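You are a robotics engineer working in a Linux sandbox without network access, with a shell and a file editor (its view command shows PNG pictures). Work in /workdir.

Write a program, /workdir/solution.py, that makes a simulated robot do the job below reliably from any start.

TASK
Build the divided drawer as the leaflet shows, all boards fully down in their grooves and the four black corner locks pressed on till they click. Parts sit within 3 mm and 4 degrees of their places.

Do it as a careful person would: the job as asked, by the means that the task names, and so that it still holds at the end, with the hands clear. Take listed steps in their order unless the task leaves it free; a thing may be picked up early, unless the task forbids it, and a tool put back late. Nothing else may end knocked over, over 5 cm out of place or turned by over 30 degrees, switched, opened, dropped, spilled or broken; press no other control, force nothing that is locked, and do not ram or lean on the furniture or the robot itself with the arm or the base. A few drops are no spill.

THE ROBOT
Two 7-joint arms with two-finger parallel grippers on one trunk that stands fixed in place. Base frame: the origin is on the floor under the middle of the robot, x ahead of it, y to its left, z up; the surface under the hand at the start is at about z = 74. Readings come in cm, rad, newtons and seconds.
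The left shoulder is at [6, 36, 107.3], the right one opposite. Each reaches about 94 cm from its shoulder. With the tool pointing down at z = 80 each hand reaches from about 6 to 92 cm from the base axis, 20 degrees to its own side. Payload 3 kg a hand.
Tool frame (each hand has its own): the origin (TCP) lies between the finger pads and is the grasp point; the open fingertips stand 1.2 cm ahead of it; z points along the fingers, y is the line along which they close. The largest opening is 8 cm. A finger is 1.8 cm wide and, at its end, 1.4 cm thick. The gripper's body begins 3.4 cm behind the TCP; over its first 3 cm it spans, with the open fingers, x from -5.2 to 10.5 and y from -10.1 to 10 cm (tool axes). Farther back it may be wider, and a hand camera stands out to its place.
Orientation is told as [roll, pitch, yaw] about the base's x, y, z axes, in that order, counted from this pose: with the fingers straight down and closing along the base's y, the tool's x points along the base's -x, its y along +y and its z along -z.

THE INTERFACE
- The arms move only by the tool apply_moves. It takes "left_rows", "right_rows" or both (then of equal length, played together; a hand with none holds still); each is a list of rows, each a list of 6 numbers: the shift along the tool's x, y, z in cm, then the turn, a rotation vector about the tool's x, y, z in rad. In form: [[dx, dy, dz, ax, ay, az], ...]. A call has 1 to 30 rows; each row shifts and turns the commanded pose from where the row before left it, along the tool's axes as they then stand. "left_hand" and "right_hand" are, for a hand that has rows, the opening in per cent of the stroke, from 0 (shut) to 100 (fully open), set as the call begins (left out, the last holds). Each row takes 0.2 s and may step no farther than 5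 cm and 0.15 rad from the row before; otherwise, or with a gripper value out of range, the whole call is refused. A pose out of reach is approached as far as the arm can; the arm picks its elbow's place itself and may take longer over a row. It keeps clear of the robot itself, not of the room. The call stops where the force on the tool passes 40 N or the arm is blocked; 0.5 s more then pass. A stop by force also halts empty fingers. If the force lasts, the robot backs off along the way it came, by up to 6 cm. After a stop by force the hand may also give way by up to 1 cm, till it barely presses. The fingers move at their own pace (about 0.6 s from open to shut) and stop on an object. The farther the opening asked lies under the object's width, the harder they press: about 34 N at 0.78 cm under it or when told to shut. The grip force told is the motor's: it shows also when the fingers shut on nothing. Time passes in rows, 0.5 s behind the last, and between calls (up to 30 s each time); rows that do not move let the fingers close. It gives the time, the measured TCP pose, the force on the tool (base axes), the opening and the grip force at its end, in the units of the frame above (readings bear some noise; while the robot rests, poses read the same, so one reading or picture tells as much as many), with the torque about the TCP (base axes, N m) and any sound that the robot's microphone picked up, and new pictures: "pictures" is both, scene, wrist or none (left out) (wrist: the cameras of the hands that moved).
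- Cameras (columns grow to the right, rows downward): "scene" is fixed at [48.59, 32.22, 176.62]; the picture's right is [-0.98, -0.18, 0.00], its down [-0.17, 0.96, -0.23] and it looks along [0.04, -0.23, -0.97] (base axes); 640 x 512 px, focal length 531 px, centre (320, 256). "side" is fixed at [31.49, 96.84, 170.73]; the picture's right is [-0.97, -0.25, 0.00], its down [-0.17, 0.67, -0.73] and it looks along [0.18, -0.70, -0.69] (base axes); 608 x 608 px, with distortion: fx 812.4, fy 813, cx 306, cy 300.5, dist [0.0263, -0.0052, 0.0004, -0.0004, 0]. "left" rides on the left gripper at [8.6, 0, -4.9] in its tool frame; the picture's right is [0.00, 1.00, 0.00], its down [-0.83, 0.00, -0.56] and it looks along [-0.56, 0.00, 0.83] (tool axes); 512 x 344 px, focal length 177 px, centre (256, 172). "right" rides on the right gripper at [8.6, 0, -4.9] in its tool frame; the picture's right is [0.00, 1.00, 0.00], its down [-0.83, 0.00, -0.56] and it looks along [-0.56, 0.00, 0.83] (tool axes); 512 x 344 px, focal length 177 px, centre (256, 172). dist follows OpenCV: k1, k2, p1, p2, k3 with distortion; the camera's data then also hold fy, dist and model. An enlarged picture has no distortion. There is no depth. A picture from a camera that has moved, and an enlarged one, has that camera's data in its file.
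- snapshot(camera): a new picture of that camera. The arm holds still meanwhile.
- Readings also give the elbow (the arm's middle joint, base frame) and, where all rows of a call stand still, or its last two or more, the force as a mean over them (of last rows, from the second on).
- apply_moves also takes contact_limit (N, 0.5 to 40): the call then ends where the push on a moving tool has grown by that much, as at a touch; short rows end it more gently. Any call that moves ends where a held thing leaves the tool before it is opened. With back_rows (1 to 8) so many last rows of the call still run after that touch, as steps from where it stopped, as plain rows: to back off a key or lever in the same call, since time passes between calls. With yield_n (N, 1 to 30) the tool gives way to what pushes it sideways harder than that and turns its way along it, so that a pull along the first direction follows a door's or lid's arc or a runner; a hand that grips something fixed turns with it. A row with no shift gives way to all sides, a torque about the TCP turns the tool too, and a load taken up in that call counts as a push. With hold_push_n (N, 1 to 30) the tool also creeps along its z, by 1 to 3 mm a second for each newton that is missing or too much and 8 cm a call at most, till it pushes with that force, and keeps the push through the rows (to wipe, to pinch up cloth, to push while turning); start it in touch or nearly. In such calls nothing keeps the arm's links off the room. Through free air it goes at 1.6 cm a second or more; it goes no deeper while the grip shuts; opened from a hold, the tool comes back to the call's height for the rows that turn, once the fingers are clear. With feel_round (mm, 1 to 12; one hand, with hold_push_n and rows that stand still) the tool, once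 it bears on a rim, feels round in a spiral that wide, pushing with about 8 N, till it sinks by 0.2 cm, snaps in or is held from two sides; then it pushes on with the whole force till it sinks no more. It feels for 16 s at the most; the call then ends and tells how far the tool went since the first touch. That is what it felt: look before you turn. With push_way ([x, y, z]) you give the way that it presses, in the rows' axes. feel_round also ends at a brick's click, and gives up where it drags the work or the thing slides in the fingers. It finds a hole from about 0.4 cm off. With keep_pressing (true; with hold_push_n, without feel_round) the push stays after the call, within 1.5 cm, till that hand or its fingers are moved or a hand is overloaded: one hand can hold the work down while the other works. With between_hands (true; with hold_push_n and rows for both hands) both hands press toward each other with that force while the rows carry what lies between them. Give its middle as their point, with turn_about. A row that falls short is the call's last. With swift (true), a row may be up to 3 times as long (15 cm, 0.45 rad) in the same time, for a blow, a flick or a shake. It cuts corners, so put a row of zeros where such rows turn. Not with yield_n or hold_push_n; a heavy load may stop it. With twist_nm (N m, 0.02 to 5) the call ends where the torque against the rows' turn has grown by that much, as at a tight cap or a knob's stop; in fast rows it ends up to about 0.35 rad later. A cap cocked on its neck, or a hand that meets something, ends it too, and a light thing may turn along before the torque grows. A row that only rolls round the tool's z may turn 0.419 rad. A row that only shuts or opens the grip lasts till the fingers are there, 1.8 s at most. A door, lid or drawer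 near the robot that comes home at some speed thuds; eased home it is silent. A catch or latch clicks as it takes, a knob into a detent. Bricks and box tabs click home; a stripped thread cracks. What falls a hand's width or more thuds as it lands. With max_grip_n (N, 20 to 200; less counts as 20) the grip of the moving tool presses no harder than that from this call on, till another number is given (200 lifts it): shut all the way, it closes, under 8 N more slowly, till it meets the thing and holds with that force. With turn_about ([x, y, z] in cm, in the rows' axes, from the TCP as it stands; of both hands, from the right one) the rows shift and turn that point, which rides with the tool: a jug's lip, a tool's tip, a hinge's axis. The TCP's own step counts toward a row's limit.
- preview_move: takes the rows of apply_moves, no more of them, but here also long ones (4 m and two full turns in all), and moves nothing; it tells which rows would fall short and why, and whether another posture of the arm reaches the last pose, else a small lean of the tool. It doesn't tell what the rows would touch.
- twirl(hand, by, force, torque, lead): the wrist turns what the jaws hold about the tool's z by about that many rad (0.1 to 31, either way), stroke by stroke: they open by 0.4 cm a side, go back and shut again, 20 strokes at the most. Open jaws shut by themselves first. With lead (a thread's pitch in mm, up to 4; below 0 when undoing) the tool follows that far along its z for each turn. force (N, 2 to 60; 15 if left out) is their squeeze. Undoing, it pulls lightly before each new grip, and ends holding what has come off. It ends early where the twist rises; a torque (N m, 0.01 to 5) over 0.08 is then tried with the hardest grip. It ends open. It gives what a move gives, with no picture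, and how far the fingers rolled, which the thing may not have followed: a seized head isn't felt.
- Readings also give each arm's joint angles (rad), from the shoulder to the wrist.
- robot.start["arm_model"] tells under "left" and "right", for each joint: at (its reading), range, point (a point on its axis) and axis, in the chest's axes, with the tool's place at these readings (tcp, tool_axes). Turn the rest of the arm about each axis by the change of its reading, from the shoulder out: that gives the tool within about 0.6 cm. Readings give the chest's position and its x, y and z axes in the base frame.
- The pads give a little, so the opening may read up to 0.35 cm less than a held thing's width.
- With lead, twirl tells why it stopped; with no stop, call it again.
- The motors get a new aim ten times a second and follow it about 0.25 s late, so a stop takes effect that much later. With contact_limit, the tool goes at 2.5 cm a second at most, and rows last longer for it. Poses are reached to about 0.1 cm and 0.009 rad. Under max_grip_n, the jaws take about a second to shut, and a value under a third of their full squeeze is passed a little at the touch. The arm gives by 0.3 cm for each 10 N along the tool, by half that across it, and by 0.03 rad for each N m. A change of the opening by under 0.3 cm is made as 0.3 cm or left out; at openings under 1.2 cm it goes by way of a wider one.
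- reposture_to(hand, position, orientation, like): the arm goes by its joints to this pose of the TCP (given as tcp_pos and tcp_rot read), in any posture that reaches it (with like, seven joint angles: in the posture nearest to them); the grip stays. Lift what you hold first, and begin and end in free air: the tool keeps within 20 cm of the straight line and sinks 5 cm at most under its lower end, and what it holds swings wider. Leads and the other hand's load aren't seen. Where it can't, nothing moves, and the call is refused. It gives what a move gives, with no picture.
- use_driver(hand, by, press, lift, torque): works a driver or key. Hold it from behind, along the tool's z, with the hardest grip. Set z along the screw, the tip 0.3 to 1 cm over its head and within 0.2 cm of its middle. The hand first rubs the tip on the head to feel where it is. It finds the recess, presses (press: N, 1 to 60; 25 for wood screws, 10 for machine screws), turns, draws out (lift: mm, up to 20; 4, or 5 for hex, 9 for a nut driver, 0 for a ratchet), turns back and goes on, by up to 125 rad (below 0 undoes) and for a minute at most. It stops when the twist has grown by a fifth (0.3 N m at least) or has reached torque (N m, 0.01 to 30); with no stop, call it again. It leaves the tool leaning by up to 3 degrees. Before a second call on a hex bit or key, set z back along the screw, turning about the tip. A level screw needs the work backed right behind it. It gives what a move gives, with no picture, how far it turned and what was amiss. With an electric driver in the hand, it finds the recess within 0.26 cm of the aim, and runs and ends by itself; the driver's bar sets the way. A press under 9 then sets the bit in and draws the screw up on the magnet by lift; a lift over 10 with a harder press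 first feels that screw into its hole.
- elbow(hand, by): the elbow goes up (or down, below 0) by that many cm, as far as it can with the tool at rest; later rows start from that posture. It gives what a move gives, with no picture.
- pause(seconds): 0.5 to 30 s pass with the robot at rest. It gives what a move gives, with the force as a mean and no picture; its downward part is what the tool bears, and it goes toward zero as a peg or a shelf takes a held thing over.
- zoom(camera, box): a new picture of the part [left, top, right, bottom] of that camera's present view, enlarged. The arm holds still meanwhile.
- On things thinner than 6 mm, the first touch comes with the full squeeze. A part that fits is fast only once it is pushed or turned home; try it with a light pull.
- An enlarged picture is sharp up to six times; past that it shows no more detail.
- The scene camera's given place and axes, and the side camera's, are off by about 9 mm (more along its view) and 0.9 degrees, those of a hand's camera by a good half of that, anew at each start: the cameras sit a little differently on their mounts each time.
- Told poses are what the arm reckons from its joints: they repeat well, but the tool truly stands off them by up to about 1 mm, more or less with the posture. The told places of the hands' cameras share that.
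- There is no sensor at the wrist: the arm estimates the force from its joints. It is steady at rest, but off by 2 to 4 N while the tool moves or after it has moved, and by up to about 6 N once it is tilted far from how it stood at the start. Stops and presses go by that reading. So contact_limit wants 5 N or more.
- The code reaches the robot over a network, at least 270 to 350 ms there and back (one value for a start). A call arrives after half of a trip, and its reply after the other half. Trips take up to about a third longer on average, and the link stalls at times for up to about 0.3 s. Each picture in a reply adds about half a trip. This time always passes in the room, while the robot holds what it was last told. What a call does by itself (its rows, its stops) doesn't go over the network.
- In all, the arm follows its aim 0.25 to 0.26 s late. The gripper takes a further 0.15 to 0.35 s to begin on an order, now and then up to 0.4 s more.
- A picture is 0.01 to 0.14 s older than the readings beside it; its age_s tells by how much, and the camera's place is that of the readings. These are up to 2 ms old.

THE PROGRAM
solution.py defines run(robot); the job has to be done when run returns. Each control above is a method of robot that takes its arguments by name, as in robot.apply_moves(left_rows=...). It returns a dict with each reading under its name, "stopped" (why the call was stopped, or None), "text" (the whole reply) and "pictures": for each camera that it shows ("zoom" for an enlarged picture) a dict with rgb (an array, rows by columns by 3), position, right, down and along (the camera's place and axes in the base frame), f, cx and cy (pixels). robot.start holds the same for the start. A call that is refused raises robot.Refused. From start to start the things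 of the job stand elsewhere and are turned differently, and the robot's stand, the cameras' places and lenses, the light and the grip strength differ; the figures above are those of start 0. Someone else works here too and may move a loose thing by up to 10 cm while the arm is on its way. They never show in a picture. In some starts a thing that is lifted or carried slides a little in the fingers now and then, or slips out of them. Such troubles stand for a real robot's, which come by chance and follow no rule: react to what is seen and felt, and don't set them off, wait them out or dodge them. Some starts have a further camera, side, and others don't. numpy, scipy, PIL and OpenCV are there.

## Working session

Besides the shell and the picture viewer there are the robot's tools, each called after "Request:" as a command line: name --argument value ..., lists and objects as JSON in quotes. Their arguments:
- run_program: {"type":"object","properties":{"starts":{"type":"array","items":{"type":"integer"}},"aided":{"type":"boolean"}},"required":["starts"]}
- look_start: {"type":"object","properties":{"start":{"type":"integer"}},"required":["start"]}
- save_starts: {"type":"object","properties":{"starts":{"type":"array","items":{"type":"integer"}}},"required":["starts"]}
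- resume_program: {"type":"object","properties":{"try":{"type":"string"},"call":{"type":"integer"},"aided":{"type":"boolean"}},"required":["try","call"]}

Start 0 reads:
t: 0.0
left_tcp_pos: [45.07, 24.89, 100.53]
left_tcp_rot: [0.0, 0.0, 0.0]
left_wrist_force: [0.0, 0.0, 0.0]
left_torque: [0.0, 0.0, 0.0]
left_finger_gap: 8.01
left_finger_force: 0.1
left_joint angles: [0.15, -0.344, 0.126, 2.616, 0.056, 0.866, 0.234]
left_elbow: [2.92, 35.39, 139.81]
right_tcp_pos: [62.68, -16.54, 99.26]
right_tcp_rot: [0.0, 0.0, 0.0]
right_wrist_force: [0.0, 0.0, 0.0]
right_torque: [0.0, 0.0, 0.0]
right_finger_gap: 8.01
right_finger_force: 0.1
right_joint angles: [0.248, 0.234, 0.089, 1.974, -0.026, 0.935, 0.347]
right_elbow: [20.7, -31.47, 136.1]
chest position: [-0.02, -0.0, 107.29]
chest axes: [[1.0, -0.0002, 0.0], [0.0002, 1.0, 0.0], [0.0, 0.0, 1.0]]
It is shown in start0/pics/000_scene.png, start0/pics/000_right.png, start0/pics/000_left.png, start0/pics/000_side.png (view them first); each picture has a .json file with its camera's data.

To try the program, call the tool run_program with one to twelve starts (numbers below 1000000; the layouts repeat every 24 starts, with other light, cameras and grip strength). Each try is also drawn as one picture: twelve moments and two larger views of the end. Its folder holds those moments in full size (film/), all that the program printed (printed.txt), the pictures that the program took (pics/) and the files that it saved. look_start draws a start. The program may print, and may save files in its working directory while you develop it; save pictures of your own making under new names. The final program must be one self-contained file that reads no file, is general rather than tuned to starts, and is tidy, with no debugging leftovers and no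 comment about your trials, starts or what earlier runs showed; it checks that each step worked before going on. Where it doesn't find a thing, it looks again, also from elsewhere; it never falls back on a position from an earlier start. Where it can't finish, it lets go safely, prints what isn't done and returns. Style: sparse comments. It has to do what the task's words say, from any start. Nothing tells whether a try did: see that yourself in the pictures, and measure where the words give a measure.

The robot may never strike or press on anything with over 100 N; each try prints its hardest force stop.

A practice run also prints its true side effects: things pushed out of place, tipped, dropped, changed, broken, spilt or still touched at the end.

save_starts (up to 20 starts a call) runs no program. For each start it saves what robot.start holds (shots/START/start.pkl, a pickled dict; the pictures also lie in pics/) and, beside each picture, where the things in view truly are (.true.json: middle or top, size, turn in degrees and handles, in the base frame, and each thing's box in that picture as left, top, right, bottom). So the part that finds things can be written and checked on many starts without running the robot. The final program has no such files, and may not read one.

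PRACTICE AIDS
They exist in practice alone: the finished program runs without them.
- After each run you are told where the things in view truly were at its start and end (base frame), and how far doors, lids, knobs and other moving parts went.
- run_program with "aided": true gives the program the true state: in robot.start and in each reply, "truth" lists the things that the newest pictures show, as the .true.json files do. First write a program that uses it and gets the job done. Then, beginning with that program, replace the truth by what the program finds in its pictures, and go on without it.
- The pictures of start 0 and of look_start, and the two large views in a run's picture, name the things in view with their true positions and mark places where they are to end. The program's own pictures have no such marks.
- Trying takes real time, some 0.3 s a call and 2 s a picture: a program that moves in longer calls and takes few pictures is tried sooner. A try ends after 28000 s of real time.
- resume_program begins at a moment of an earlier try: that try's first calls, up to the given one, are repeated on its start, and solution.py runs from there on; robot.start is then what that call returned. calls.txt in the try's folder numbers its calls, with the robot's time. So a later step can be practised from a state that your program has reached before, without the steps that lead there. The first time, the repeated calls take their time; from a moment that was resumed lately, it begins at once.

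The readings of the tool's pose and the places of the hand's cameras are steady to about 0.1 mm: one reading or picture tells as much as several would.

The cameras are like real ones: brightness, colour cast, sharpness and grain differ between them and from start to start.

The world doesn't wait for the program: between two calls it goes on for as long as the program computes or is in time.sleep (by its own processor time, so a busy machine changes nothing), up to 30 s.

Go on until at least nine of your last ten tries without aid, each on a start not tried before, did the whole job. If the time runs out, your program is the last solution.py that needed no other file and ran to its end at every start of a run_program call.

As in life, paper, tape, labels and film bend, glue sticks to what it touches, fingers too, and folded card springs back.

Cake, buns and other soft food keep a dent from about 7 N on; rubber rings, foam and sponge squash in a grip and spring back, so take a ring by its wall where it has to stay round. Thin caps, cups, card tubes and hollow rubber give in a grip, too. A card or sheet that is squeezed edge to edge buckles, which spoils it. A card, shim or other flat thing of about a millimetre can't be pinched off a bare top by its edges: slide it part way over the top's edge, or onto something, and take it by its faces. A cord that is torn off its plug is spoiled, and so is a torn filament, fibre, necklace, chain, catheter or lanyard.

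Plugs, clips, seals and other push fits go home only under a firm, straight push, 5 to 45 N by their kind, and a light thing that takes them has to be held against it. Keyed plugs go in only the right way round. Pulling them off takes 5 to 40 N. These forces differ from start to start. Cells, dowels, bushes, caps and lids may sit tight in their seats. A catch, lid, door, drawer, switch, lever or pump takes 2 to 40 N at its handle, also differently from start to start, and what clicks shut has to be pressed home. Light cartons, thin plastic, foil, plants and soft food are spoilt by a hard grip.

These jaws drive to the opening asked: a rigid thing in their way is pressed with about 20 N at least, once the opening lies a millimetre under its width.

```bash
cd /workdir; ls -laR . | head -50; cat start0/pics/*.json; nproc; free -g; python3 -c "import cv2, scipy, numpy; print(cv2.__version__, scipy.__version__, numpy.__version__)"
```

```text
.:
total 16
drwxr-xr-x  4 agent agent 4096 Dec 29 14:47 .
drwxr-xr-x 22 root  root  4096 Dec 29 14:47 ..
drwxr-xr-x  2 agent agent 4096 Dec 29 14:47 pics
drwxr-xr-x  3 agent agent 4096 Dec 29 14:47 start0

./pics:
total 8
drwxr-xr-x 2 agent agent 4096 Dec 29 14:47 .
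drwxr-xr-x 4 agent agent 4096 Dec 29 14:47 ..

./start0:
total 12
drwxr-xr-x 3 agent agent 4096 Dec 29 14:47 .
drwxr-xr-x 4 agent agent 4096 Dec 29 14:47 ..
drwxr-xr-x 2 agent agent 4096 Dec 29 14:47 pics

./start0/pics:
total 1540
drwxr-xr-x 2 agent agent   4096 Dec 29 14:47 .
drwxr-xr-x 3 agent agent   4096 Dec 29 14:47 ..
-rw-r--r-- 1 agent agent    191 Jan  1  1970 000_left.json
-rw-r--r-- 1 agent agent 253097 Jan  1  1970 000_left.png
-rw-r--r-- 1 agent agent    193 Jan  1  1970 000_right.json
-rw-r--r-- 1 agent agent 292370 Jan  1  1970 000_right.png
-rw-r--r-- 1 agent agent    196 Jan  1  1970 000_scene.json
-rw-r--r-- 1 agent agent 492121 Jan  1  1970 000_scene.png
-rw-r--r-- 1 agent agent    275 Jan  1  1970 000_side.json
-rw-r--r-- 1 agent agent 504463 Jan  1  1970 000_side.png
{"position": [36.44, 24.97, 105.48], "right": [-0.0, 1.0, -0.001], "down": [0.8262, 0.0005, 0.5633], "along": [0.5633, -0.0008, -0.8262], "f": 176.7, "cx": 256.0, "cy": 172.0, "age_s": 0.045}{"position": [54.1, -16.55, 104.16], "right": [0.0001, 1.0, 0.0002], "down": [0.8267, -0.0003, 0.5627], "along": [0.5627, 0.0001, -0.8267], "f": 176.7, "cx": 256.0, "cy": 172.0, "age_s": 0.045}{"position": [48.59, 32.22, 176.62], "right": [-0.9838, -0.1793, 0.0], "down": [-0.1745, 0.9573, -0.2307], "along": [0.0414, -0.2269, -0.973], "f": 531.0, "cx": 320.0, "cy": 256.0, "age_s": 0.033}{"position": [31.49, 96.84, 170.73], "right": [-0.9688, -0.248, 0.0], "down": [-0.1706, 0.6666, -0.7256], "along": [0.1799, -0.7029, -0.6881], "f": 812.4, "cx": 306.0, "cy": 300.5, "fy": 813.0, "dist": [0.0263, -0.0052, 0.0004, -0.0004, 0], "model": "radial", "age_s": 0.023}2
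               total        used        free      shared  buff/cache   available
Mem:               3           0           3           0           0           3
Swap:              0           0           0
4.12.0 1.16.1 2.3.5
```

View /workdir/start0/pics/000_scene.png

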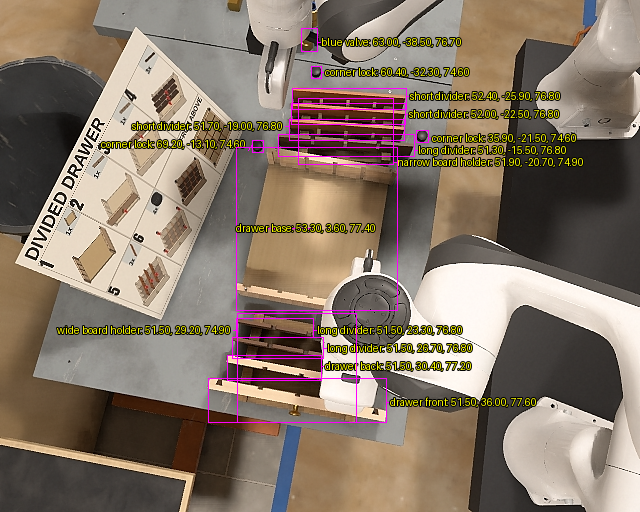

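View /workdir/start0/pics/000_side.png

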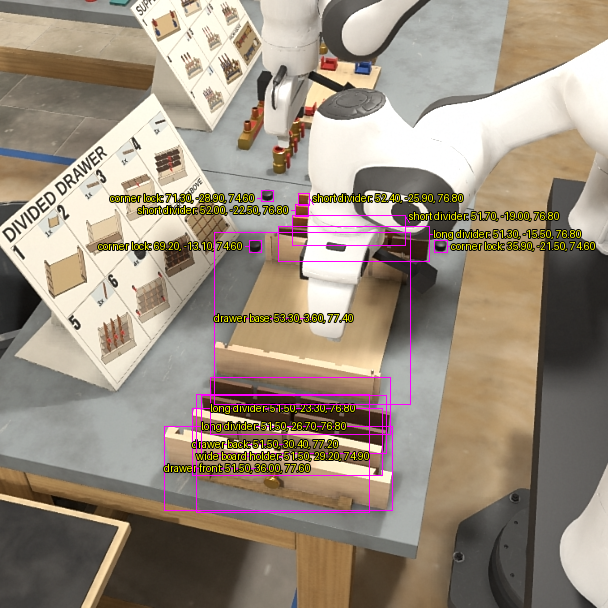

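View /workdir/start0/pics/000_left.png

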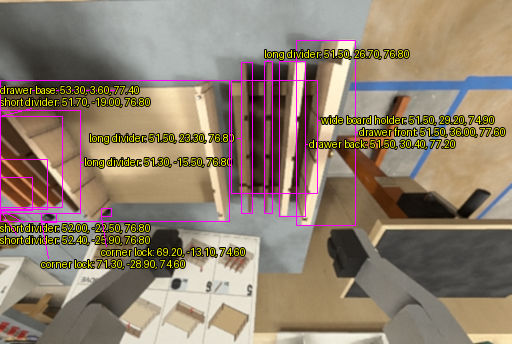

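View /workdir/start0/pics/000_right.png

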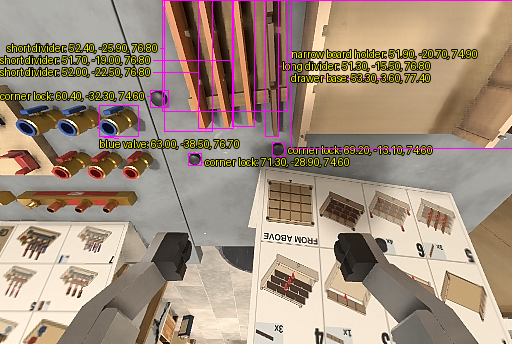

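Request:
save_starts --starts '[0,1,2,3,4,5,6,7,8,9,10,11]'

```text
shots/0: start.pkl, pics/000_scene.true.json, pics/000_right.true.json, pics/000_left.true.json, pics/000_side.true.json
shots/1: start.pkl, pics/000_scene.true.json, pics/000_right.true.json, pics/000_left.true.json, pics/000_side.true.json
shots/2: start.pkl, pics/000_scene.true.json, pics/000_right.true.json, pics/000_left.true.json, pics/000_side.true.json
shots/3: start.pkl, pics/000_scene.true.json, pics/000_right.true.json, pics/000_left.true.json, pics/000_side.true.json
shots/4: start.pkl, pics/000_scene.true.json, pics/000_right.true.json, pics/000_left.true.json, pics/000_side.true.json
shots/5: start.pkl, pics/000_scene.true.json, pics/000_right.true.json, pics/000_left.true.json, pics/000_side.true.json
shots/6: start.pkl, pics/000_scene.true.json, pics/000_right.true.json, pics/000_left.true.json, pics/000_side.true.json
shots/7: start.pkl, pics/000_scene.true.json, pics/000_right.true.json, pics/000_left.true.json, pics/000_side.true.json
shots/8: start.pkl, pics/000_scene.true.json, pics/000_right.true.json, pics/000_left.true.json, pics/000_side.true.json
shots/9: start.pkl, pics/000_scene.true.json, pics/000_right.true.json, pics/000_left.true.json, pics/000_side.true.json
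shots/10: start.pkl, pics/000_scene.true.json, pics/000_right.true.json, pics/000_left.true.json, pics/000_side.true.json
shots/11: start.pkl, pics/000_scene.true.json, pics/000_right.true.json, pics/000_left.true.json, pics/000_side.true.json
```

Request:
save_starts --starts '[12,13,14,15,16,17,18,19,20,21,22,23]'

```text
shots/12: start.pkl, pics/000_scene.true.json, pics/000_right.true.json, pics/000_left.true.json, pics/000_side.true.json
shots/13: start.pkl, pics/000_scene.true.json, pics/000_right.true.json, pics/000_left.true.json, pics/000_side.true.json
shots/14: start.pkl, pics/000_scene.true.json, pics/000_right.true.json, pics/000_left.true.json, pics/000_side.true.json
shots/15: start.pkl, pics/000_scene.true.json, pics/000_right.true.json, pics/000_left.true.json, pics/000_side.true.json
shots/16: start.pkl, pics/000_scene.true.json, pics/000_right.true.json, pics/000_left.true.json, pics/000_side.true.json
shots/17: start.pkl, pics/000_scene.true.json, pics/000_right.true.json, pics/000_left.true.json, pics/000_side.true.json
shots/18: start.pkl, pics/000_scene.true.json, pics/000_right.true.json, pics/000_left.true.json, pics/000_side.true.json
shots/19: start.pkl, pics/000_scene.true.json, pics/000_right.true.json, pics/000_left.true.json, pics/000_side.true.json
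shots/20: start.pkl, pics/000_scene.true.json, pics/000_right.true.json, pics/000_left.true.json, pics/000_side.true.json
shots/21: start.pkl, pics/000_scene.true.json, pics/000_right.true.json, pics/000_left.true.json, pics/000_side.true.json
shots/22: start.pkl, pics/000_scene.true.json, pics/000_right.true.json, pics/000_left.true.json, pics/000_side.true.json
shots/23: start.pkl, pics/000_scene.true.json, pics/000_right.true.json, pics/000_left.true.json, pics/000_side.true.json
```

```bash
cd /workdir; ls shots/0/pics; cat shots/0/pics/000_scene.true.json; echo; python3 -c "
import pickle
s=pickle.load(open('shots/0/start.pkl','rb'))
for k,v in s.items():
    if k=='pictures':
        for c,p in v.items(): print(c,{a:(b if a!='rgb' else b.shape) for a,b in p.items()})
    else: print(k,repr(v))
"
```

```text
000_left.json
000_left.png
000_left.true.json
000_right.json
000_right.png
000_right.true.json
000_scene.json
000_scene.png
000_scene.true.json
000_side.json
000_side.png
000_side.true.json
{"time_s": 0.0, "things": [{"name": "drawer front", "centre": [51.5, 36.0, 77.6], "size": [31.2, 3.7, 6.2], "yaw": 180.0, "tilt": 0, "foot_top_z": [74.5, 80.7], "box": [208, 378, 386, 422]}, {"name": "drawer back", "centre": [51.5, 30.4, 77.2], "size": [27.0, 1.2, 5.4], "yaw": 180.0, "tilt": 0, "foot_top_z": [74.5, 79.9], "box": [227, 355, 321, 380]}, {"name": "long divider", "centre": [51.5, 26.7, 76.8], "size": [27.0, 0.6, 4.6], "yaw": 0.0, "tilt": 0, "foot_top_z": [74.5, 79.1], "box": [232, 337, 323, 358]}, {"name": "long divider", "centre": [51.5, 23.3, 76.8], "size": [27.0, 0.6, 4.6], "yaw": 0.0, "tilt": 0, "foot_top_z": [74.5, 79.1], "box": [236, 318, 313, 337]}, {"name": "long divider", "centre": [51.3, -15.5, 76.8], "size": [27.0, 0.6, 4.6], "yaw": 6.0, "tilt": 0, "foot_top_z":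 [74.5, 79.1], "box": [278, 134, 414, 156]}, {"name": "short divider", "centre": [51.7, -19.0, 76.8], "size": [23.0, 0.6, 4.6], "yaw": 6.0, "tilt": 0, "foot_top_z": [74.5, 79.1], "box": [289, 119, 404, 140]}, {"name": "short divider", "centre": [52.0, -22.5, 76.8], "size": [23.0, 0.6, 4.6], "yaw": 6.0, "tilt": 0, "foot_top_z": [74.5, 79.1], "box": [291, 103, 405, 124]}, {"name": "short divider", "centre": [52.4, -25.9, 76.8], "size": [23.0, 0.6, 4.6], "yaw": 6.0, "tilt": 0, "foot_top_z": [74.5, 79.1], "box": [292, 88, 406, 109]}, {"name": "corner lock", "centre": [35.9, -21.5, 74.6], "size": [2.2, 2.2, 1.3], "yaw": 112.0, "tilt": 0, "foot_top_z": [74.0, 75.3], "box": [416, 130, 428, 142]}, {"name": "corner lock", "centre": [69.2, -13.1, 74.6], "size": [2.2, 2.2, 1.3], "yaw": 16.0, "tilt": 0, "foot_top_z": [74.0, 75.3], "box": [252, 140, 263, 152]}, {"name": "corner lock", "centre": [60.4, -32.3, 74.6], "size": [2.2, 2.2, 1.3], "yaw": -37.0, "tilt": 0, "foot_top_z": [74.0, 75.3], "box": [311, 66, 321, 78]}, {"name": "corner lock", "centre": [71.3, -28.9, 74.6], "size": [2.2, 2.2, 1.3], "yaw": -132.0, "tilt": 0, "foot_top_z": [74.0, 75.3]}, {"name": "wide board holder", "centre": [51.5, 29.2, 74.9], "size": [16.2, 21.8, 1.9], "yaw": -90.0, "tilt": 0, "foot_top_z": [74.0, 75.9], "box": [237, 313, 356, 422]}, {"name": "narrow board holder", "centre": [51.9, -20.7, 74.9], "size": [14.9, 18.8, 1.9], "yaw": -84.0, "tilt": 0, "foot_top_z": [74.0, 75.9], "box": [298, 98, 393, 164]}, {"name": "blue valve", "centre": [63.0, -38.5, 76.7], "size": [2.7, 3.6, 5.4], "yaw": -90.0, "tilt": 0, "foot_top_z": [74.0, 79.4], "box": [301, 28, 317, 51]}, {"name": "drawer base", "centre": [53.3, 3.6, 77.4], "size": [28.8, 25.7, 6.9], "yaw": -90.0, "tilt": 0, "foot_top_z": [74.0, 80.9], "box": [236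, 147, 397, 310]}]}
stopped None
text 't: 0.0\nleft_tcp_pos: [45.07, 24.89, 100.53]\nleft_tcp_rot: [0.0, 0.0, 0.0]\nleft_wrist_force: [0.0, 0.0, 0.0]\nleft_torque: [0.0, 0.0, 0.0]\nleft_finger_gap: 8.01\nleft_finger_force: 0.1\nleft_joint angles: [0.15, -0.344, 0.126, 2.616, 0.056, 0.866, 0.234]\nleft_elbow: [2.92, 35.39, 139.81]\nright_tcp_pos: [62.68, -16.54, 99.26]\nright_tcp_rot: [0.0, 0.0, 0.0]\nright_wrist_force: [0.0, 0.0, 0.0]\nright_torque: [0.0, 0.0, 0.0]\nright_finger_gap: 8.01\nright_finger_force: 0.1\nright_joint angles: [0.248, 0.234, 0.089, 1.974, -0.026, 0.935, 0.347]\nright_elbow: [20.7, -31.47, 136.1]\nchest position: [-0.02, -0.0, 107.29]\nchest axes: [[1.0, -0.0002, 0.0], [0.0002, 1.0, 0.0], [0.0, 0.0, 1.0]]'
t 0.0
left_tcp_pos [45.07, 24.89, 100.53]
left_tcp_rot [0.0, 0.0, 0.0]
left_wrist_force [0.0, 0.0, 0.0]
left_torque [0.0, 0.0, 0.0]
left_finger_gap 8.01
left_finger_force 0.1
left_joint angles [0.15, -0.344, 0.126, 2.616, 0.056, 0.866, 0.234]
left_elbow [2.92, 35.39, 139.81]
right_tcp_pos [62.68, -16.54, 99.26]
right_tcp_rot [0.0, 0.0, 0.0]
right_wrist_force [0.0, 0.0, 0.0]
right_torque [0.0, 0.0, 0.0]
right_finger_gap 8.01
right_finger_force 0.1
right_joint angles [0.248, 0.234, 0.089, 1.974, -0.026, 0.935, 0.347]
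right_elbow [20.7, -31.47, 136.1]
chest position [-0.02, -0.0, 107.29]
chest axes [[1.0, -0.0002, 0.0], [0.0002, 1.0, 0.0], [0.0, 0.0, 1.0]]
scene {'position': array([ 48.59,  32.22, 176.62]), 'right': array([-0.9838, -0.1793,  0.    ]), 'down': array([-0.1745,  0.9573, -0.2307]), 'along': array([ 0.0414, -0.2269, -0.973 ]), 'f': 531.0, 'cx': 320.0, 'cy': 256.0, 'age_s': 0.033, 'rgb': (512, 640, 3)}
right {'position': array([ 54.1 , -16.55, 104.16]), 'right': array([1.e-04, 1.e+00, 2.e-04]), 'down': array([ 8.267e-01, -3.000e-04,  5.627e-01]), 'along': array([ 5.627e-01,  1.000e-04, -8.267e-01]), 'f': 176.7, 'cx': 256.0, 'cy': 172.0, 'age_s': 0.045, 'rgb': (344, 512, 3)}
left {'position': array([ 36.44,  24.97, 105.48]), 'right': array([-0.   ,  1.   , -0.001]), 'down': array([8.262e-01, 5.000e-04, 5.633e-01]), 'along': array([ 5.633e-01, -8.000e-04, -8.262e-01]), 'f': 176.7, 'cx': 256.0, 'cy': 172.0, 'age_s': 0.045, 'rgb': (344, 512, 3)}
side {'position': array([ 31.49,  96.84, 170.73]), 'right': array([-0.9688, -0.248 ,  0.    ]), 'down': array([-0.1706,  0.6666, -0.7256]), 'along': array([ 0.1799, -0.7029, -0.6881]), 'f': 812.4, 'cx': 306.0, 'cy': 300.5, 'fy': 813.0, 'dist': array([ 0.0263, -0.0052,  0.0004, -0.0004,  0.    ]), 'model': 'radial', 'age_s': 0.023, 'rgb': (608, 608, 3)}
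arm_model {'left': {'at': [0.15062, -0.34366, 0.12636, 2.61642, 0.05637, 0.86621, 0.23353], 'range': [[-2.86234, 2.86234], [-1.72788, 1.72788], [-2.86234, 2.86234], [0.10472, 3.03687], [-2.86234, 2.86234], [-0.57596, 3.12414], [-3.64774, 2.07694]], 'point': [[6.0, 36.0, 0.0], [6.0, 36.0, 0.0], [-4.53, 37.6, 29.75], [2.93, 35.41, 32.51], [36.49, 26.95, 13.94], [36.49, 26.95, 13.94], [45.06, 24.91, 3.25]], 'axis': [[0.0, 0.0, -1.0], [0.1501, 0.9887, 0.0], [0.3331, -0.0506, -0.9415], [0.2663, 0.963, 0.0425], [-0.7417, 0.1765, 0.6471], [0.2311, 0.9729, -0.0005], [-0.0007, 0.0007, 1.0]], 'slides': [False, False, False, False, False, False, False], 'tcp': [45.07, 24.9, -6.75], 'tool_axes': [[-1.0, -0.0004, -0.0007], [-0.0004, 1.0, -0.0007], [0.0007, -0.0007, -1.0]]}, 'right': {'at': [0.24696, 0.2344, 0.08849, 1.97327, -0.02531, 0.93515, 0.34784], 'range': [[-2.86234, 2.86234], [-1.72788, 1.72788], [-2.86234, 2.86234], [0.10472, 3.03687], [-2.86234, 2.86234], [-0.57596, 3.12414], [-3.64774, 2.07694]], 'point': [[6.0, -36.0, 0.0], [6.0, -36.0, 0.0], [13.12, -34.21, 30.74], [20.69, -31.54, 28.83], [54.4, -19.53, 12.66], [54.4, -19.53, 12.66], [62.67, -16.53, 1.95]], 'axis': [[0.0, 0.0, 1.0], [-0.2445, 0.9697, 0.0], [0.2252, 0.0568, 0.9727], [-0.3269, 0.9448, 0.0205], [0.7562, 0.2745, -0.5939], [-0.3412, 0.94, 0.0001], [-0.0003, 0.0, -1.0]], 'slides': [False, False, False, False, False, False, False], 'tcp': [62.67, -16.53, -8.05], 'tool_axes': [[-1.0, -0.0003, 0.0003], [-0.0003, 1.0, 0.0], [-0.0003, 0.0, -1.0]]}}
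```

```bash
cd /workdir; cat > dump.py <<'E'
import json,glob,pickle
for s in range(24):
    th={}
    for f in glob.glob(f'shots/{s}/pics/*.true.json'):
        for t in json.load(open(f))['things']:
            th[(t['name'],tuple(t['centre']))]=t
    st=pickle.load(open(f'shots/{s}/start.pkl','rb'))
    print('---',s,st['left_tcp_pos'],st['right_tcp_pos'],st['chest position'],list(st['pictures']),st['pictures']['scene']['position'],st['pictures']['scene']['f'],st['pictures']['scene']['rgb'].shape,st['pictures']['left']['f'],st['pictures']['left']['rgb'].shape)
    for k in sorted(th):
        t=th[k]; print('  ',t['name'],t['centre'],t['size'],t['yaw'],t['foot_top_z'])
E
python3 dump.py | head -150
```

```text
--- 0 [45.07, 24.89, 100.53] [62.68, -16.54, 99.26] [-0.02, -0.0, 107.29] ['scene', 'right', 'left', 'side'] [ 48.59  32.22 176.62] 531.0 (512, 640, 3) 176.7 (344, 512, 3)
   blue valve [63.0, -38.5, 76.7] [2.7, 3.6, 5.4] -90.0 [74.0, 79.4]
   corner lock [35.9, -21.5, 74.6] [2.2, 2.2, 1.3] 112.0 [74.0, 75.3]
   corner lock [60.4, -32.3, 74.6] [2.2, 2.2, 1.3] -37.0 [74.0, 75.3]
   corner lock [69.2, -13.1, 74.6] [2.2, 2.2, 1.3] 16.0 [74.0, 75.3]
   corner lock [71.3, -28.9, 74.6] [2.2, 2.2, 1.3] -132.0 [74.0, 75.3]
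   drawer back [51.5, 30.4, 77.2] [27.0, 1.2, 5.4] 180.0 [74.5, 79.9]
   drawer base [53.3, 3.6, 77.4] [28.8, 25.7, 6.9] -90.0 [74.0, 80.9]
   drawer front [51.5, 36.0, 77.6] [31.2, 3.7, 6.2] 180.0 [74.5, 80.7]
   long divider [51.3, -15.5, 76.8] [27.0, 0.6, 4.6] 6.0 [74.5, 79.1]
   long divider [51.5, 23.3, 76.8] [27.0, 0.6, 4.6] 0.0 [74.5, 79.1]
   long divider [51.5, 26.7, 76.8] [27.0, 0.6, 4.6] 0.0 [74.5, 79.1]
   narrow board holder [51.9, -20.7, 74.9] [14.9, 18.8, 1.9] -84.0 [74.0, 75.9]
   short divider [51.7, -19.0, 76.8] [23.0, 0.6, 4.6] 6.0 [74.5, 79.1]
   short divider [52.0, -22.5, 76.8] [23.0, 0.6, 4.6] 6.0 [74.5, 79.1]
   short divider [52.4, -25.9, 76.8] [23.0, 0.6, 4.6] 6.0 [74.5, 79.1]
   wide board holder [51.5, 29.2, 74.9] [16.2, 21.8, 1.9] -90.0 [74.0, 75.9]
--- 1 [49.89, 18.49, 100.66] [64.06, -23.2, 102.3] [-0.0, -0.0, 107.29] ['scene', 'right', 'left', 'side'] [ 23.27  28.96 203.35] 703.4 (512, 640, 3) 176.7 (344, 512, 3)
   blue valve [73.0, -38.5, 76.7] [2.7, 3.6, 5.4] -90.0 [74.0, 79.4]
   corner lock [44.5, -23.5, 74.6] [2.2, 2.2, 1.3] -20.0 [74.0, 75.3]
   corner lock [74.0, -31.8, 74.6] [2.2, 2.2, 1.3] 89.0 [74.0, 75.3]
   corner lock [80.9, -17.5, 74.6] [2.2, 2.2, 1.3] -122.0 [74.0, 75.3]
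   corner lock [84.9, -11.0, 74.6] [2.2, 2.2, 1.3] 97.0 [74.0, 75.3]
   drawer back [65.6, 30.8, 77.2] [27.0, 1.2, 5.4] -180.0 [74.5, 79.9]
   drawer base [63.3, 3.6, 77.4] [28.8, 25.7, 6.9] -90.0 [74.0, 80.9]
   drawer front [65.6, 36.4, 77.6] [31.2, 3.7, 6.2] -180.0 [74.5, 80.7]
   long divider [61.8, -15.5, 76.8] [27.0, 0.6, 4.6] -4.0 [74.5, 79.1]
   long divider [65.6, 23.7, 76.8] [27.0, 0.6, 4.6] 0.0 [74.5, 79.1]
   long divider [65.6, 27.1, 76.8] [27.0, 0.6, 4.6] 0.0 [74.5, 79.1]
   narrow board holder [61.5, -20.7, 74.9] [14.9, 18.8, 1.9] -94.0 [74.0, 75.9]
   short divider [61.2, -25.9, 76.8] [23.0, 0.6, 4.6] -4.0 [74.5, 79.1]
   short divider [61.4, -22.4, 76.8] [23.0, 0.6, 4.6] -4.0 [74.5, 79.1]
   short divider [61.6, -19.0, 76.8] [23.0, 0.6, 4.6] -4.0 [74.5, 79.1]
   wide board holder [65.6, 29.6, 74.9] [16.2, 21.8, 1.9] -90.0 [74.0, 75.9]
--- 2 [52.54, 29.3, 101.35] [53.37, -18.24, 106.58] [-0.01, -0.02, 107.3] ['scene', 'right', 'left', 'side'] [ 92.96  23.07 205.11] 703.4 (512, 640, 3) 176.7 (344, 512, 3)
   blue valve [63.0, -38.5, 76.7] [2.7, 3.6, 5.4] -90.0 [74.0, 79.4]
   corner lock [34.7, -20.8, 74.6] [2.2, 2.2, 1.3] -47.0 [74.0, 75.3]
   corner lock [67.9, -20.9, 74.6] [2.2, 2.2, 1.3] -29.0 [74.0, 75.3]
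   corner lock [71.3, -27.7, 74.6] [2.2, 2.2, 1.3] -36.0 [74.0, 75.3]
   corner lock [73.1, -22.0, 74.6] [2.2, 2.2, 1.3] 87.0 [74.0, 75.3]
   drawer back [52.5, 29.1, 77.2] [27.0, 1.2, 5.4] -179.0 [74.5, 79.9]
   drawer base [53.3, 3.6, 77.4] [28.8, 25.7, 6.9] -90.0 [74.0, 80.9]
   drawer front [52.5, 34.7, 77.6] [31.2, 3.7, 6.2] -179.0 [74.5, 80.7]
   long divider [51.5, -15.8, 76.8] [27.0, 0.6, 4.6] -2.0 [74.5, 79.1]
   long divider [52.6, 22.0, 76.8] [27.0, 0.6, 4.6] 1.0 [74.5, 79.1]
   long divider [52.6, 25.4, 76.8] [27.0, 0.6, 4.6] 1.0 [74.5, 79.1]
   narrow board holder [51.3, -21.1, 74.9] [14.9, 18.8, 1.9] -92.0 [74.0, 75.9]
   short divider [51.2, -26.3, 76.8] [23.0, 0.6, 4.6] -2.0 [74.5, 79.1]
   short divider [51.3, -22.8, 76.8] [23.0, 0.6, 4.6] -2.0 [74.5, 79.1]
   short divider [51.4, -19.3, 76.8] [23.0, 0.6, 4.6] -2.0 [74.5, 79.1]
   wide board holder [52.5, 27.9, 74.9] [16.2, 21.8, 1.9] -89.0 [74.0, 75.9]
--- 3 [60.61, -2.81, 108.24] [37.66, -39.15, 100.39] [-0.03, -0.01, 107.28] ['scene', 'right', 'left', 'side'] [ 14.47 -33.33 179.04] 546.8 (512, 640, 3) 176.7 (344, 512, 3)
   corner lock [28.4, -52.4, 74.6] [2.2, 2.2, 1.3] 29.0 [74.0, 75.3]
   corner lock [29.4, -37.1, 74.6] [2.2, 2.2, 1.3] -32.0 [74.0, 75.3]
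   corner lock [36.7, -68.0, 74.6] [2.2, 2.2, 1.3] -113.0 [74.0, 75.3]
   corner lock [68.6, -56.6, 74.6] [2.2, 2.2, 1.3] 15.0 [74.0, 75.3]
   drawer back [44.0, -5.9, 77.2] [27.0, 1.2, 5.4] -180.0 [74.5, 79.9]
   drawer base [48.3, -31.4, 77.4] [28.8, 25.7, 6.9] -90.0 [74.0, 80.9]
   drawer front [44.0, -0.3, 77.6] [31.2, 3.7, 6.2] -180.0 [74.5, 80.7]
   drawer leaflet [75.3, -25.9, 87.3] [42.0, 19.3, 26.5] -85.0 [74.0, 100.5]
   long divider [44.0, -13.0, 76.8] [27.0, 0.6, 4.6] 0.0 [74.5, 79.1]
   long divider [44.0, -9.6, 76.8] [27.0, 0.6, 4.6] 0.0 [74.5, 79.1]
   long divider [46.5, -51.4, 76.8] [27.0, 0.6, 4.6] 0.0 [74.5, 79.1]
   narrow board holder [46.5, -56.6, 74.9] [14.9, 18.8, 1.9] -90.0 [74.0, 75.9]
   short divider [46.5, -61.9, 76.8] [23.0, 0.6, 4.6] 0.0 [74.5, 79.1]
   short divider [46.5, -58.4, 76.8] [23.0, 0.6, 4.6] 0.0 [74.5, 79.1]
   short divider [46.5, -54.9, 76.8] [23.0, 0.6, 4.6] 0.0 [74.5, 79.1]
   wide board holder [44.0, -7.1, 74.9] [16.2, 21.8, 1.9] -90.0 [74.0, 75.9]
--- 4 [40.93, -3.37, 107.11] [43.88, -50.46, 107.5] [0.01, 0.02, 107.28] ['scene', 'right', 'left', 'side'] [ 55.95 -41.88 178.76] 605.0 (512, 640, 3) 176.7 (344, 512, 3)
   corner lock [30.6, -43.9, 74.6] [2.2, 2.2, 1.3] 0.0 [74.0, 75.3]
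   corner lock [31.5, -73.5, 74.6] [2.2, 2.2, 1.3] -13.0 [74.0, 75.3]
   corner lock [64.2, -65.7, 74.6] [2.2, 2.2, 1.3] 115.0 [74.0, 75.3]
   corner lock [65.2, -49.1, 74.6] [2.2, 2.2, 1.3] -162.0 [74.0, 75.3]
   drawer back [48.2, -15.5, 77.2] [27.0, 1.2, 5.4] -179.0 [74.5, 79.9]
   drawer base [48.2, -41.4, 77.4] [28.8, 25.7, 6.9] -90.0 [74.0, 80.9]
   drawer front [48.1, -9.9, 77.6] [31.2, 3.7, 6.2] -179.0 [74.5, 80.7]
   long divider [47.1, -61.2, 76.8] [27.0, 0.6, 4.6] -4.0 [74.5, 79.1]
   long divider [48.3, -19.2, 76.8] [27.0, 0.6, 4.6] 1.0 [74.5, 79.1]
   long divider [48.4, -22.6, 76.8] [27.0, 0.6, 4.6] 1.0 [74.5, 79.1]
   narrow board holder [46.8, -66.4, 74.9] [14.9, 18.8, 1.9] -94.0 [74.0, 75.9]
   short divider [46.5, -71.7, 76.8] [23.0, 0.6, 4.6] -4.0 [74.5, 79.1]
   short divider [46.7, -68.2, 76.8] [23.0, 0.6, 4.6] -4.0 [74.5, 79.1]
   short divider [46.9, -64.7, 76.8] [23.0, 0.6, 4.6] -4.0 [74.5, 79.1]
   wide board holder [48.2, -16.7, 74.9] [16.2, 21.8, 1.9] -89.0 [74.0, 75.9]
--- 5 [67.26, 18.54, 100.99] [46.35, -29.69, 108.21] [0.0, -0.01, 107.3] ['scene', 'right', 'left', 'side'] [ 18.62  -5.01 171.43] 605.2 (512, 640, 3) 176.7 (344, 512, 3)
   corner lock [34.6, -38.2, 74.6] [2.2, 2.2, 1.3] 61.0 [74.0, 75.3]
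   corner lock [35.1, -8.7, 74.6] [2.2, 2.2, 1.3] 48.0 [74.0, 75.3]
   corner lock [37.2, -17.1, 74.6] [2.2, 2.2, 1.3] -139.0 [74.0, 75.3]
   corner lock [69.4, -28.3, 74.6] [2.2, 2.2, 1.3] 87.0 [74.0, 75.3]
   drawer back [54.8, 20.0, 77.2] [27.0, 1.2, 5.4] -180.0 [74.5, 79.9]
   drawer base [53.2, -6.4, 77.4] [28.8, 25.7, 6.9] -90.0 [74.0, 80.9]
   drawer front [54.7, 25.6, 77.6] [31.2, 3.7, 6.2] -180.0 [74.5, 80.7]
   drawer leaflet [85.3, -3.4, 87.3] [42.0, 19.3, 26.5] -100.0 [74.0, 100.5]
   long divider [49.5, -25.0, 76.8] [27.0, 0.6, 4.6] -1.0 [74.5, 79.1]
   long divider [54.8, 12.9, 76.8] [27.0, 0.6, 4.6] 0.0 [74.5, 79.1]
   long divider [54.8, 16.3, 76.8] [27.0, 0.6, 4.6] 0.0 [74.5, 79.1]
   narrow board holder [49.4, -30.3, 74.9] [14.9, 18.8, 1.9] -91.0 [74.0, 75.9]
   short divider [49.4, -35.5, 76.8] [23.0, 0.6, 4.6] -1.0 [74.5, 79.1]
   short divider [49.4, -32.0, 76.8] [23.0, 0.6, 4.6] -1.0 [74.5, 79.1]
   short divider [49.4, -28.5, 76.8] [23.0, 0.6, 4.6] -1.0 [74.5, 79.1]
   wide board holder [54.8, 18.8, 74.9] [16.2, 21.8, 1.9] -90.0 [74.0, 75.9]
--- 6 [48.5, -0.95, 106.48] [36.98, -54.15, 109.47] [-0.0, 0.02, 107.3] ['scene', 'right', 'left', 'side'] [ 73.77 -47.31 211.65] 703.4 (512, 640, 3) 176.7 (344, 512, 3)
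   blue valve [58.0, -73.5, 76.7] [2.7, 3.6, 5.4] -90.0 [74.0, 79.4]
   corner lock [30.2, -40.3, 74.6] [2.2, 2.2, 1.3] -29.0 [74.0, 75.3]
   corner lock [31.9, -55.6, 74.6] [2.2, 2.2, 1.3] -50.0 [74.0, 75.3]
   corner lock [35.4, -67.2, 74.6] [2.2, 2.2, 1.3] -49.0 [74.0, 75.3]
   corner lock [63.6, -65.6, 74.6] [2.2, 2.2, 1.3] -161.0 [74.0, 75.3]
   drawer back [49.6, -4.9, 77.2] [27.0, 1.2, 5.4] -177.0 [74.5, 79.9]
   drawer base [48.3, -31.4, 77.4] [28.8, 25.7, 6.9] -90.0 [74.0, 80.9]
   drawer front [49.3, 0.7, 77.6] [31.2, 3.7, 6.2] -177.0 [74.5, 80.7]
   long divider [47.4, -51.0, 76.8] [27.0, 0.6, 4.6] -2.0 [74.5, 79.1]
   long divider [49.8, -8.6, 76.8] [27.0, 0.6, 4.6] 3.0 [74.5, 79.1]
   long divider [50.0, -12.0, 76.8] [27.0, 0.6, 4.6] 3.0 [74.5, 79.1]
   narrow board holder [47.2, -56.2, 74.9] [14.9, 18.8, 1.9] -92.0 [74.0, 75.9]
   short divider [47.1, -61.5, 76.8] [23.0, 0.6, 4.6] -2.0 [74.5, 79.1]
   short divider [47.2, -58.0, 76.8] [23.0, 0.6, 4.6] -2.0 [74.5, 79.1]
   short divider [47.3, -54.5, 76.8] [23.0, 0.6, 4.6] -2.0 [74.5, 79.1]
   wide board holder [49.7, -6.1, 74.9] [16.2, 21.8, 1.9] -87.0 [74.0, 75.9]
--- 7 [52.85, 21.35, 98.55] [50.86, -27.38, 100.7] [0.02, 0.01, 107.3] ['scene', 'right', 'left', 'side'] [ 18.81  -0.38 177.72] 667.6 (512, 640, 3) 176.7 (344, 512, 3)
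   blue valve [58.0, -43.5, 76.7] [2.7, 3.6, 5.4] -90.0 [74.0, 79.4]
   corner lock [31.2, -25.9, 74.6] [2.2, 2.2, 1.3] 135.0 [74.0, 75.3]
   corner lock [31.7, -36.4, 74.6] [2.2, 2.2, 1.3] -82.0 [74.0, 75.3]
   corner lock [31.9, -31.5, 74.6] [2.2, 2.2, 1.3] -46.0 [74.0, 75.3]
   corner lock [64.5, -30.0, 74.6] [2.2, 2.2, 1.3] -155.0 [74.0, 75.3]
   drawer back [50.5, 24.2, 77.2] [27.0, 1.2, 5.4] 180.0 [74.5, 79.9]
   drawer base [48.3, -1.4, 77.4] [28.8, 25.7, 6.9] -90.0 [74.0, 80.9]
   drawer front [50.6, 29.8, 77.6] [31.2, 3.7, 6.2] 180.0 [74.5, 80.7]
   long divider [46.5, -21.4, 76.8] [27.0, 0.6, 4.6] 0.0 [74.5, 79.1]
   long divider [50.5, 17.1, 76.8] [27.0, 0.6, 4.6] 0.0 [74.5, 79.1]
   long divider [50.5, 20.5, 76.8] [27.0, 0.6, 4.6] 0.0 [74.5, 79.1]
   narrow board holder [46.5, -26.6, 74.9] [14.9, 18.8, 1.9] -90.0 [74.0, 75.9]
   short divider [46.5, -31.9, 76.8] [23.0, 0.6, 4.6] 0.0 [74.5, 79.1]
   short divider [46.5, -28.4, 76.8] [23.0, 0.6, 4.6] 0.0 [74.5, 79.1]
   short divider [46.5, -24.9, 76.8] [23.0, 0.6, 4.6] 0.0 [74.5, 79.1]
   wide board holder [50.5, 23.0, 74.9] [16.2, 21.8, 1.9] -90.0 [74.0, 75.9]
--- 8 [50.55, 29.6, 105.6] [61.38, -17.95, 99.07] [0.01, 0.01, 107.3] ['scene', 'right', 'left', 'side'] [ 61.13 -20.65 174.42] 471.6 (512, 640, 3) 176.7 (344, 512, 3)
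   blue valve [96.6, -14.4, 76.7] [2.7, 3.6, 5.4] -45.0 [74.0, 79.4]
   corner lock [56.4, -14.9, 74.6] [2.2, 2.2, 1.3] 82.0 [74.0, 75.3]
   corner lock [65.4, -25.8, 74.6] [2.2, 2.2, 1.3] 127.0 [74.0, 75.3]
   corner lock [88.8, -4.8, 74.6] [2.2, 2.2, 1.3] 93.0 [74.0, 75.3]
   corner lock [91.2, -12.0, 74.6] [2.2, 2.2, 1.3] 12.0 [74.0, 75.3]
   drawer back [39.6, 25.9, 77.2] [27.0, 1.2, 5.4] -136.0 [74.5, 79.9]
   drawer base [59.9, 8.4, 77.4] [28.8, 25.7, 6.9] -45.0 [74.0, 80.9]
   drawer front [35.7, 29.9, 77.6] [31.2, 3.7, 6.2] -136.0 [74.5, 80.7]
   long divider [42.2, 23.2, 76.8] [27.0, 0.6, 4.6] 44.0 [74.5, 79.1]
   long divider [44.6, 20.8, 76.8] [27.0, 0.6, 4.6] 44.0 [74.5, 79.1]
   long divider [70.8, -9.1, 76.8] [27.0, 0.6, 4.6] 45.0 [74.5, 79.1]
   narrow board holder [74.6, -12.8, 74.9] [14.9, 18.8, 1.9] -45.0 [74.0, 75.9]
   short divider [73.3, -11.6, 76.8] [23.0, 0.6, 4.6] 45.0 [74.5, 79.1]
   short divider [75.8, -14.0, 76.8] [23.0, 0.6, 4.6] 45.0 [74.5, 79.1]Traceback (most recent call last):
  File "/workdir/dump.py", line 10, in <module>
    t=th[k]; print('  ',t['name'],t['centre'],t['size'],t['yaw'],t['foot_top_z'])
             ~~~~~^^^^^^^^^^^^^^^^^^^^^^^^^^^^^^^^^^^^^^^^^^^^^^^^^^^^^^^^^^^^^^^
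BrokenPipeError: [Errno 32] Broken pipe
```

```bash
cd /workdir; python3 -c "
from PIL import Image
for k in range(2):
  im=Image.new('RGB',(640*3,512*2))
  for i in range(6):
    a=Image.open(f'shots/{k*6+i}/pics/000_scene.png'); im.paste(a,((i%3)*640,(i//3)*512))
  im.save(f'pics/m{k}.png')
"
```

```text
(no output)
```

View /workdir/pics/m0.png

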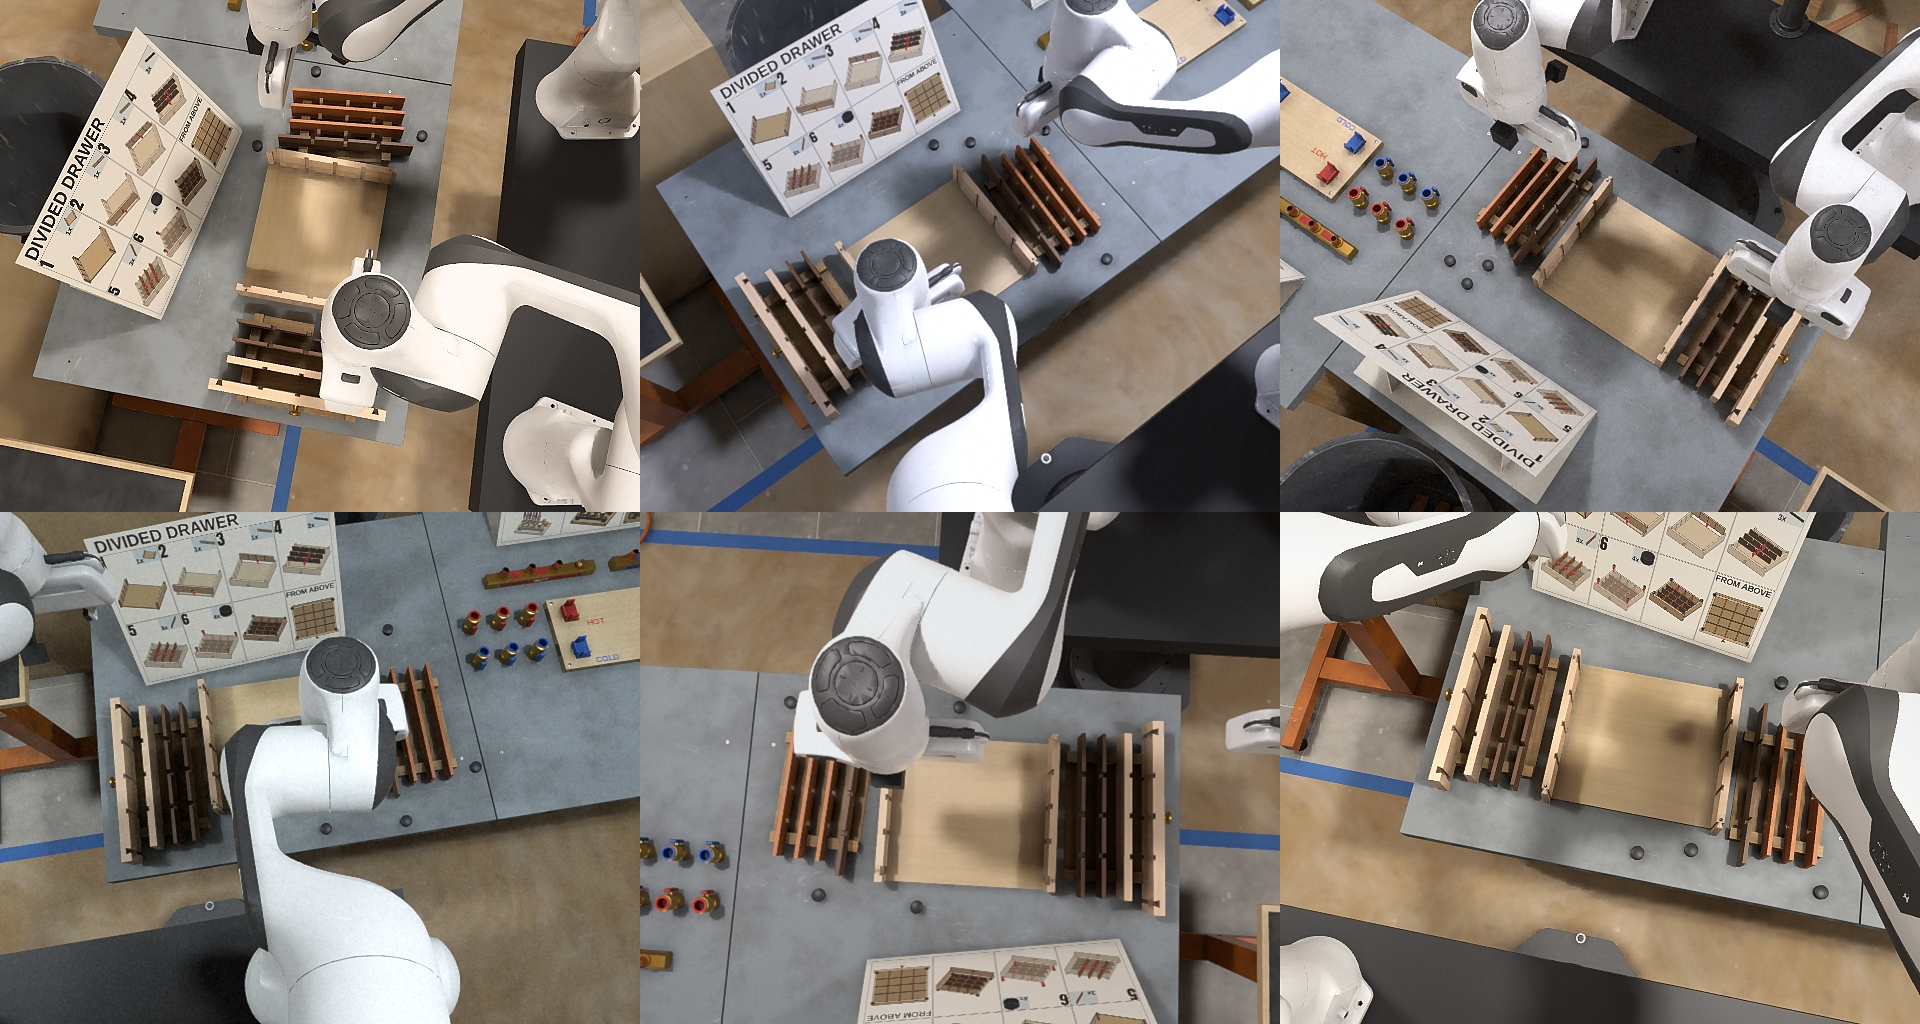

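```bash
cd /workdir; cat > dump.py <<'E'
import json,glob,pickle,numpy as np
for s in range(24):
    th={}
    for f in glob.glob(f'shots/{s}/pics/*.true.json'):
        for t in json.load(open(f))['things']:
            th[(t['name'],tuple(t['centre']))]=t
    st=pickle.load(open(f'shots/{s}/start.pkl','rb'))
    b=[t for t in th.values() if t['name']=='drawer base'][0]
    a=np.radians(b['yaw']+90); R=np.array([[np.cos(a),np.sin(a)],[-np.sin(a),np.cos(a)]])
    def rel(t): return [float(v) for v in np.round(R@(np.array(t['centre'][:2])-b['centre'][:2]),1)],int((t['yaw']-b['yaw']+180)%360-180)
    o=f"{s} base {b['centre']} {b['yaw']} sh {st['arm_model']['left']['point'][0]} cz {st['chest position'][2]} {'S' if 'side' in st['pictures'] else '-'}"
    for n in ['wide board holder','narrow board holder','drawer leaflet']:
        for t in th.values():
            if t['name']==n: o+=f" {n[:8]}{rel(t)}"
    o+=' locks '+str([rel(t)[0] for t in th.values() if t['name']=='corner lock'])
    o+=' '+str(set(t['name'] for t in th.values() if not any(w in t['name'] for w in ['drawer','divider','holder','lock'])))
    o+=str(sorted(set((t['name'][:8],tuple(t['size'])) for t in th.values() if 'divider' in t['name'] or 'base' in t['name']))) if s in(0,13) else ''
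    print(o)
E
python3 dump.py
```

```text
0 base [53.3, 3.6, 77.4] -90.0 sh [6.0, 36.0, 0.0] cz 107.29 S wide boa([-1.8, 25.6], 0) narrow b([-1.4, -24.3], 6) locks [[-17.4, -25.1], [15.9, -16.7], [7.1, -35.9], [18.0, -32.5]] {'blue valve'}[('drawer b', (28.8, 25.7, 6.9)), ('long div', (27.0, 0.6, 4.6)), ('short di', (23.0, 0.6, 4.6))]
1 base [63.3, 3.6, 77.4] -90.0 sh [6.0, 36.0, 0.0] cz 107.29 S wide boa([2.3, 26.0], 0) narrow b([-1.8, -24.3], -4) locks [[-18.8, -27.1], [10.7, -35.4], [17.6, -21.1], [21.6, -14.6]] {'blue valve'}
2 base [53.3, 3.6, 77.4] -90.0 sh [6.0, 36.0, 0.0] cz 107.3 S wide boa([-0.8, 24.3], 1) narrow b([-2.0, -24.7], -2) locks [[-18.6, -24.4], [19.8, -25.6], [18.0, -31.3], [14.6, -24.5]] {'blue valve'}
3 base [48.3, -31.4, 77.4] -90.0 sh [6.0, 36.0, 0.0] cz 107.28 S wide boa([-4.3, 24.3], 0) narrow b([-1.8, -25.2], 0) drawer l([27.0, 5.5], 5) locks [[-19.9, -21.0], [-11.6, -36.6], [-18.9, -5.7], [20.3, -25.2]] set()
4 base [48.2, -41.4, 77.4] -90.0 sh [6.0, 36.0, 0.0] cz 107.28 S wide boa([0.0, 24.7], 1) narrow b([-1.4, -25.0], -4) locks [[-16.7, -32.1], [16.0, -24.3], [-17.6, -2.5], [17.0, -7.7]] set()
5 base [53.2, -6.4, 77.4] -90.0 sh [6.0, 36.0, 0.0] cz 107.3 S wide boa([1.6, 25.2], 0) narrow b([-3.8, -23.9], -1) drawer l([32.1, 3.0], -10) locks [[-18.1, -2.3], [16.2, -21.9], [-18.6, -31.8], [-16.0, -10.7]] set()
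6 base [48.3, -31.4, 77.4] -90.0 sh [6.0, 36.0, 0.0] cz 107.3 S wide boa([1.4, 25.3], 3) narrow b([-1.1, -24.8], -2) locks [[-18.1, -8.9], [-12.9, -35.8], [-16.4, -24.2], [15.3, -34.2]] {'blue valve'}
7 base [48.3, -1.4, 77.4] -90.0 sh [6.0, 36.0, 0.0] cz 107.3 S wide boa([2.2, 24.4], 0) narrow b([-1.8, -25.2], 0) locks [[-16.4, -30.1], [-17.1, -24.5], [-16.6, -35.0], [16.2, -28.6]] {'blue valve'}
8 base [59.9, 8.4, 77.4] -45.0 sh [6.0, 36.0, 0.0] cz 107.3 S wide boa([-2.0, 25.5], -1) narrow b([-4.6, -25.4], 0) locks [[-20.3, -28.1], [11.1, -29.8], [-19.0, -14.0], [7.7, -36.6]] {'blue valve'}
9 base [48.2, -31.4, 77.4] -90.0 sh [6.0, 36.0, 0.0] cz 107.3 S wide boa([1.8, 24.6], 0) narrow b([-1.5, -24.2], -5) locks [[-17.7, -26.5], [-7.9, -35.4], [17.5, -15.9], [5.8, -35.6]] {'blue valve'}
10 base [58.2, -1.4, 77.4] -90.0 sh [6.0, 36.0, 0.0] cz 107.31 S wide boa([-4.0, 24.8], 2) narrow b([-4.4, -28.0], -2) locks [[-17.2, -18.7], [-20.5, -30.5], [15.4, -34.2], [8.8, -17.8]] {'blue valve'}
11 base [59.9, 15.5, 77.4] -45.0 sh [6.0, 36.0, 0.0] cz 107.28 S wide boa([-1.5, 24.4], 1) drawer l([31.1, 9.2], -13) locks [[-19.0, -24.8], [21.6, -16.8], [-0.3, -35.5], [-20.0, -36.3]] set()Traceback (most recent call last):
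  File "/workdir/dump.py", line 8, in <module>
    b=[t for t in th.values() if t['name']=='drawer base'][0]
      ~~~~~~~~~~~~~~~~~~~~~~~~~~~~~~~~~~~~~~~~~~~~~~~~~~~~^^^
IndexError: list index out of range
```

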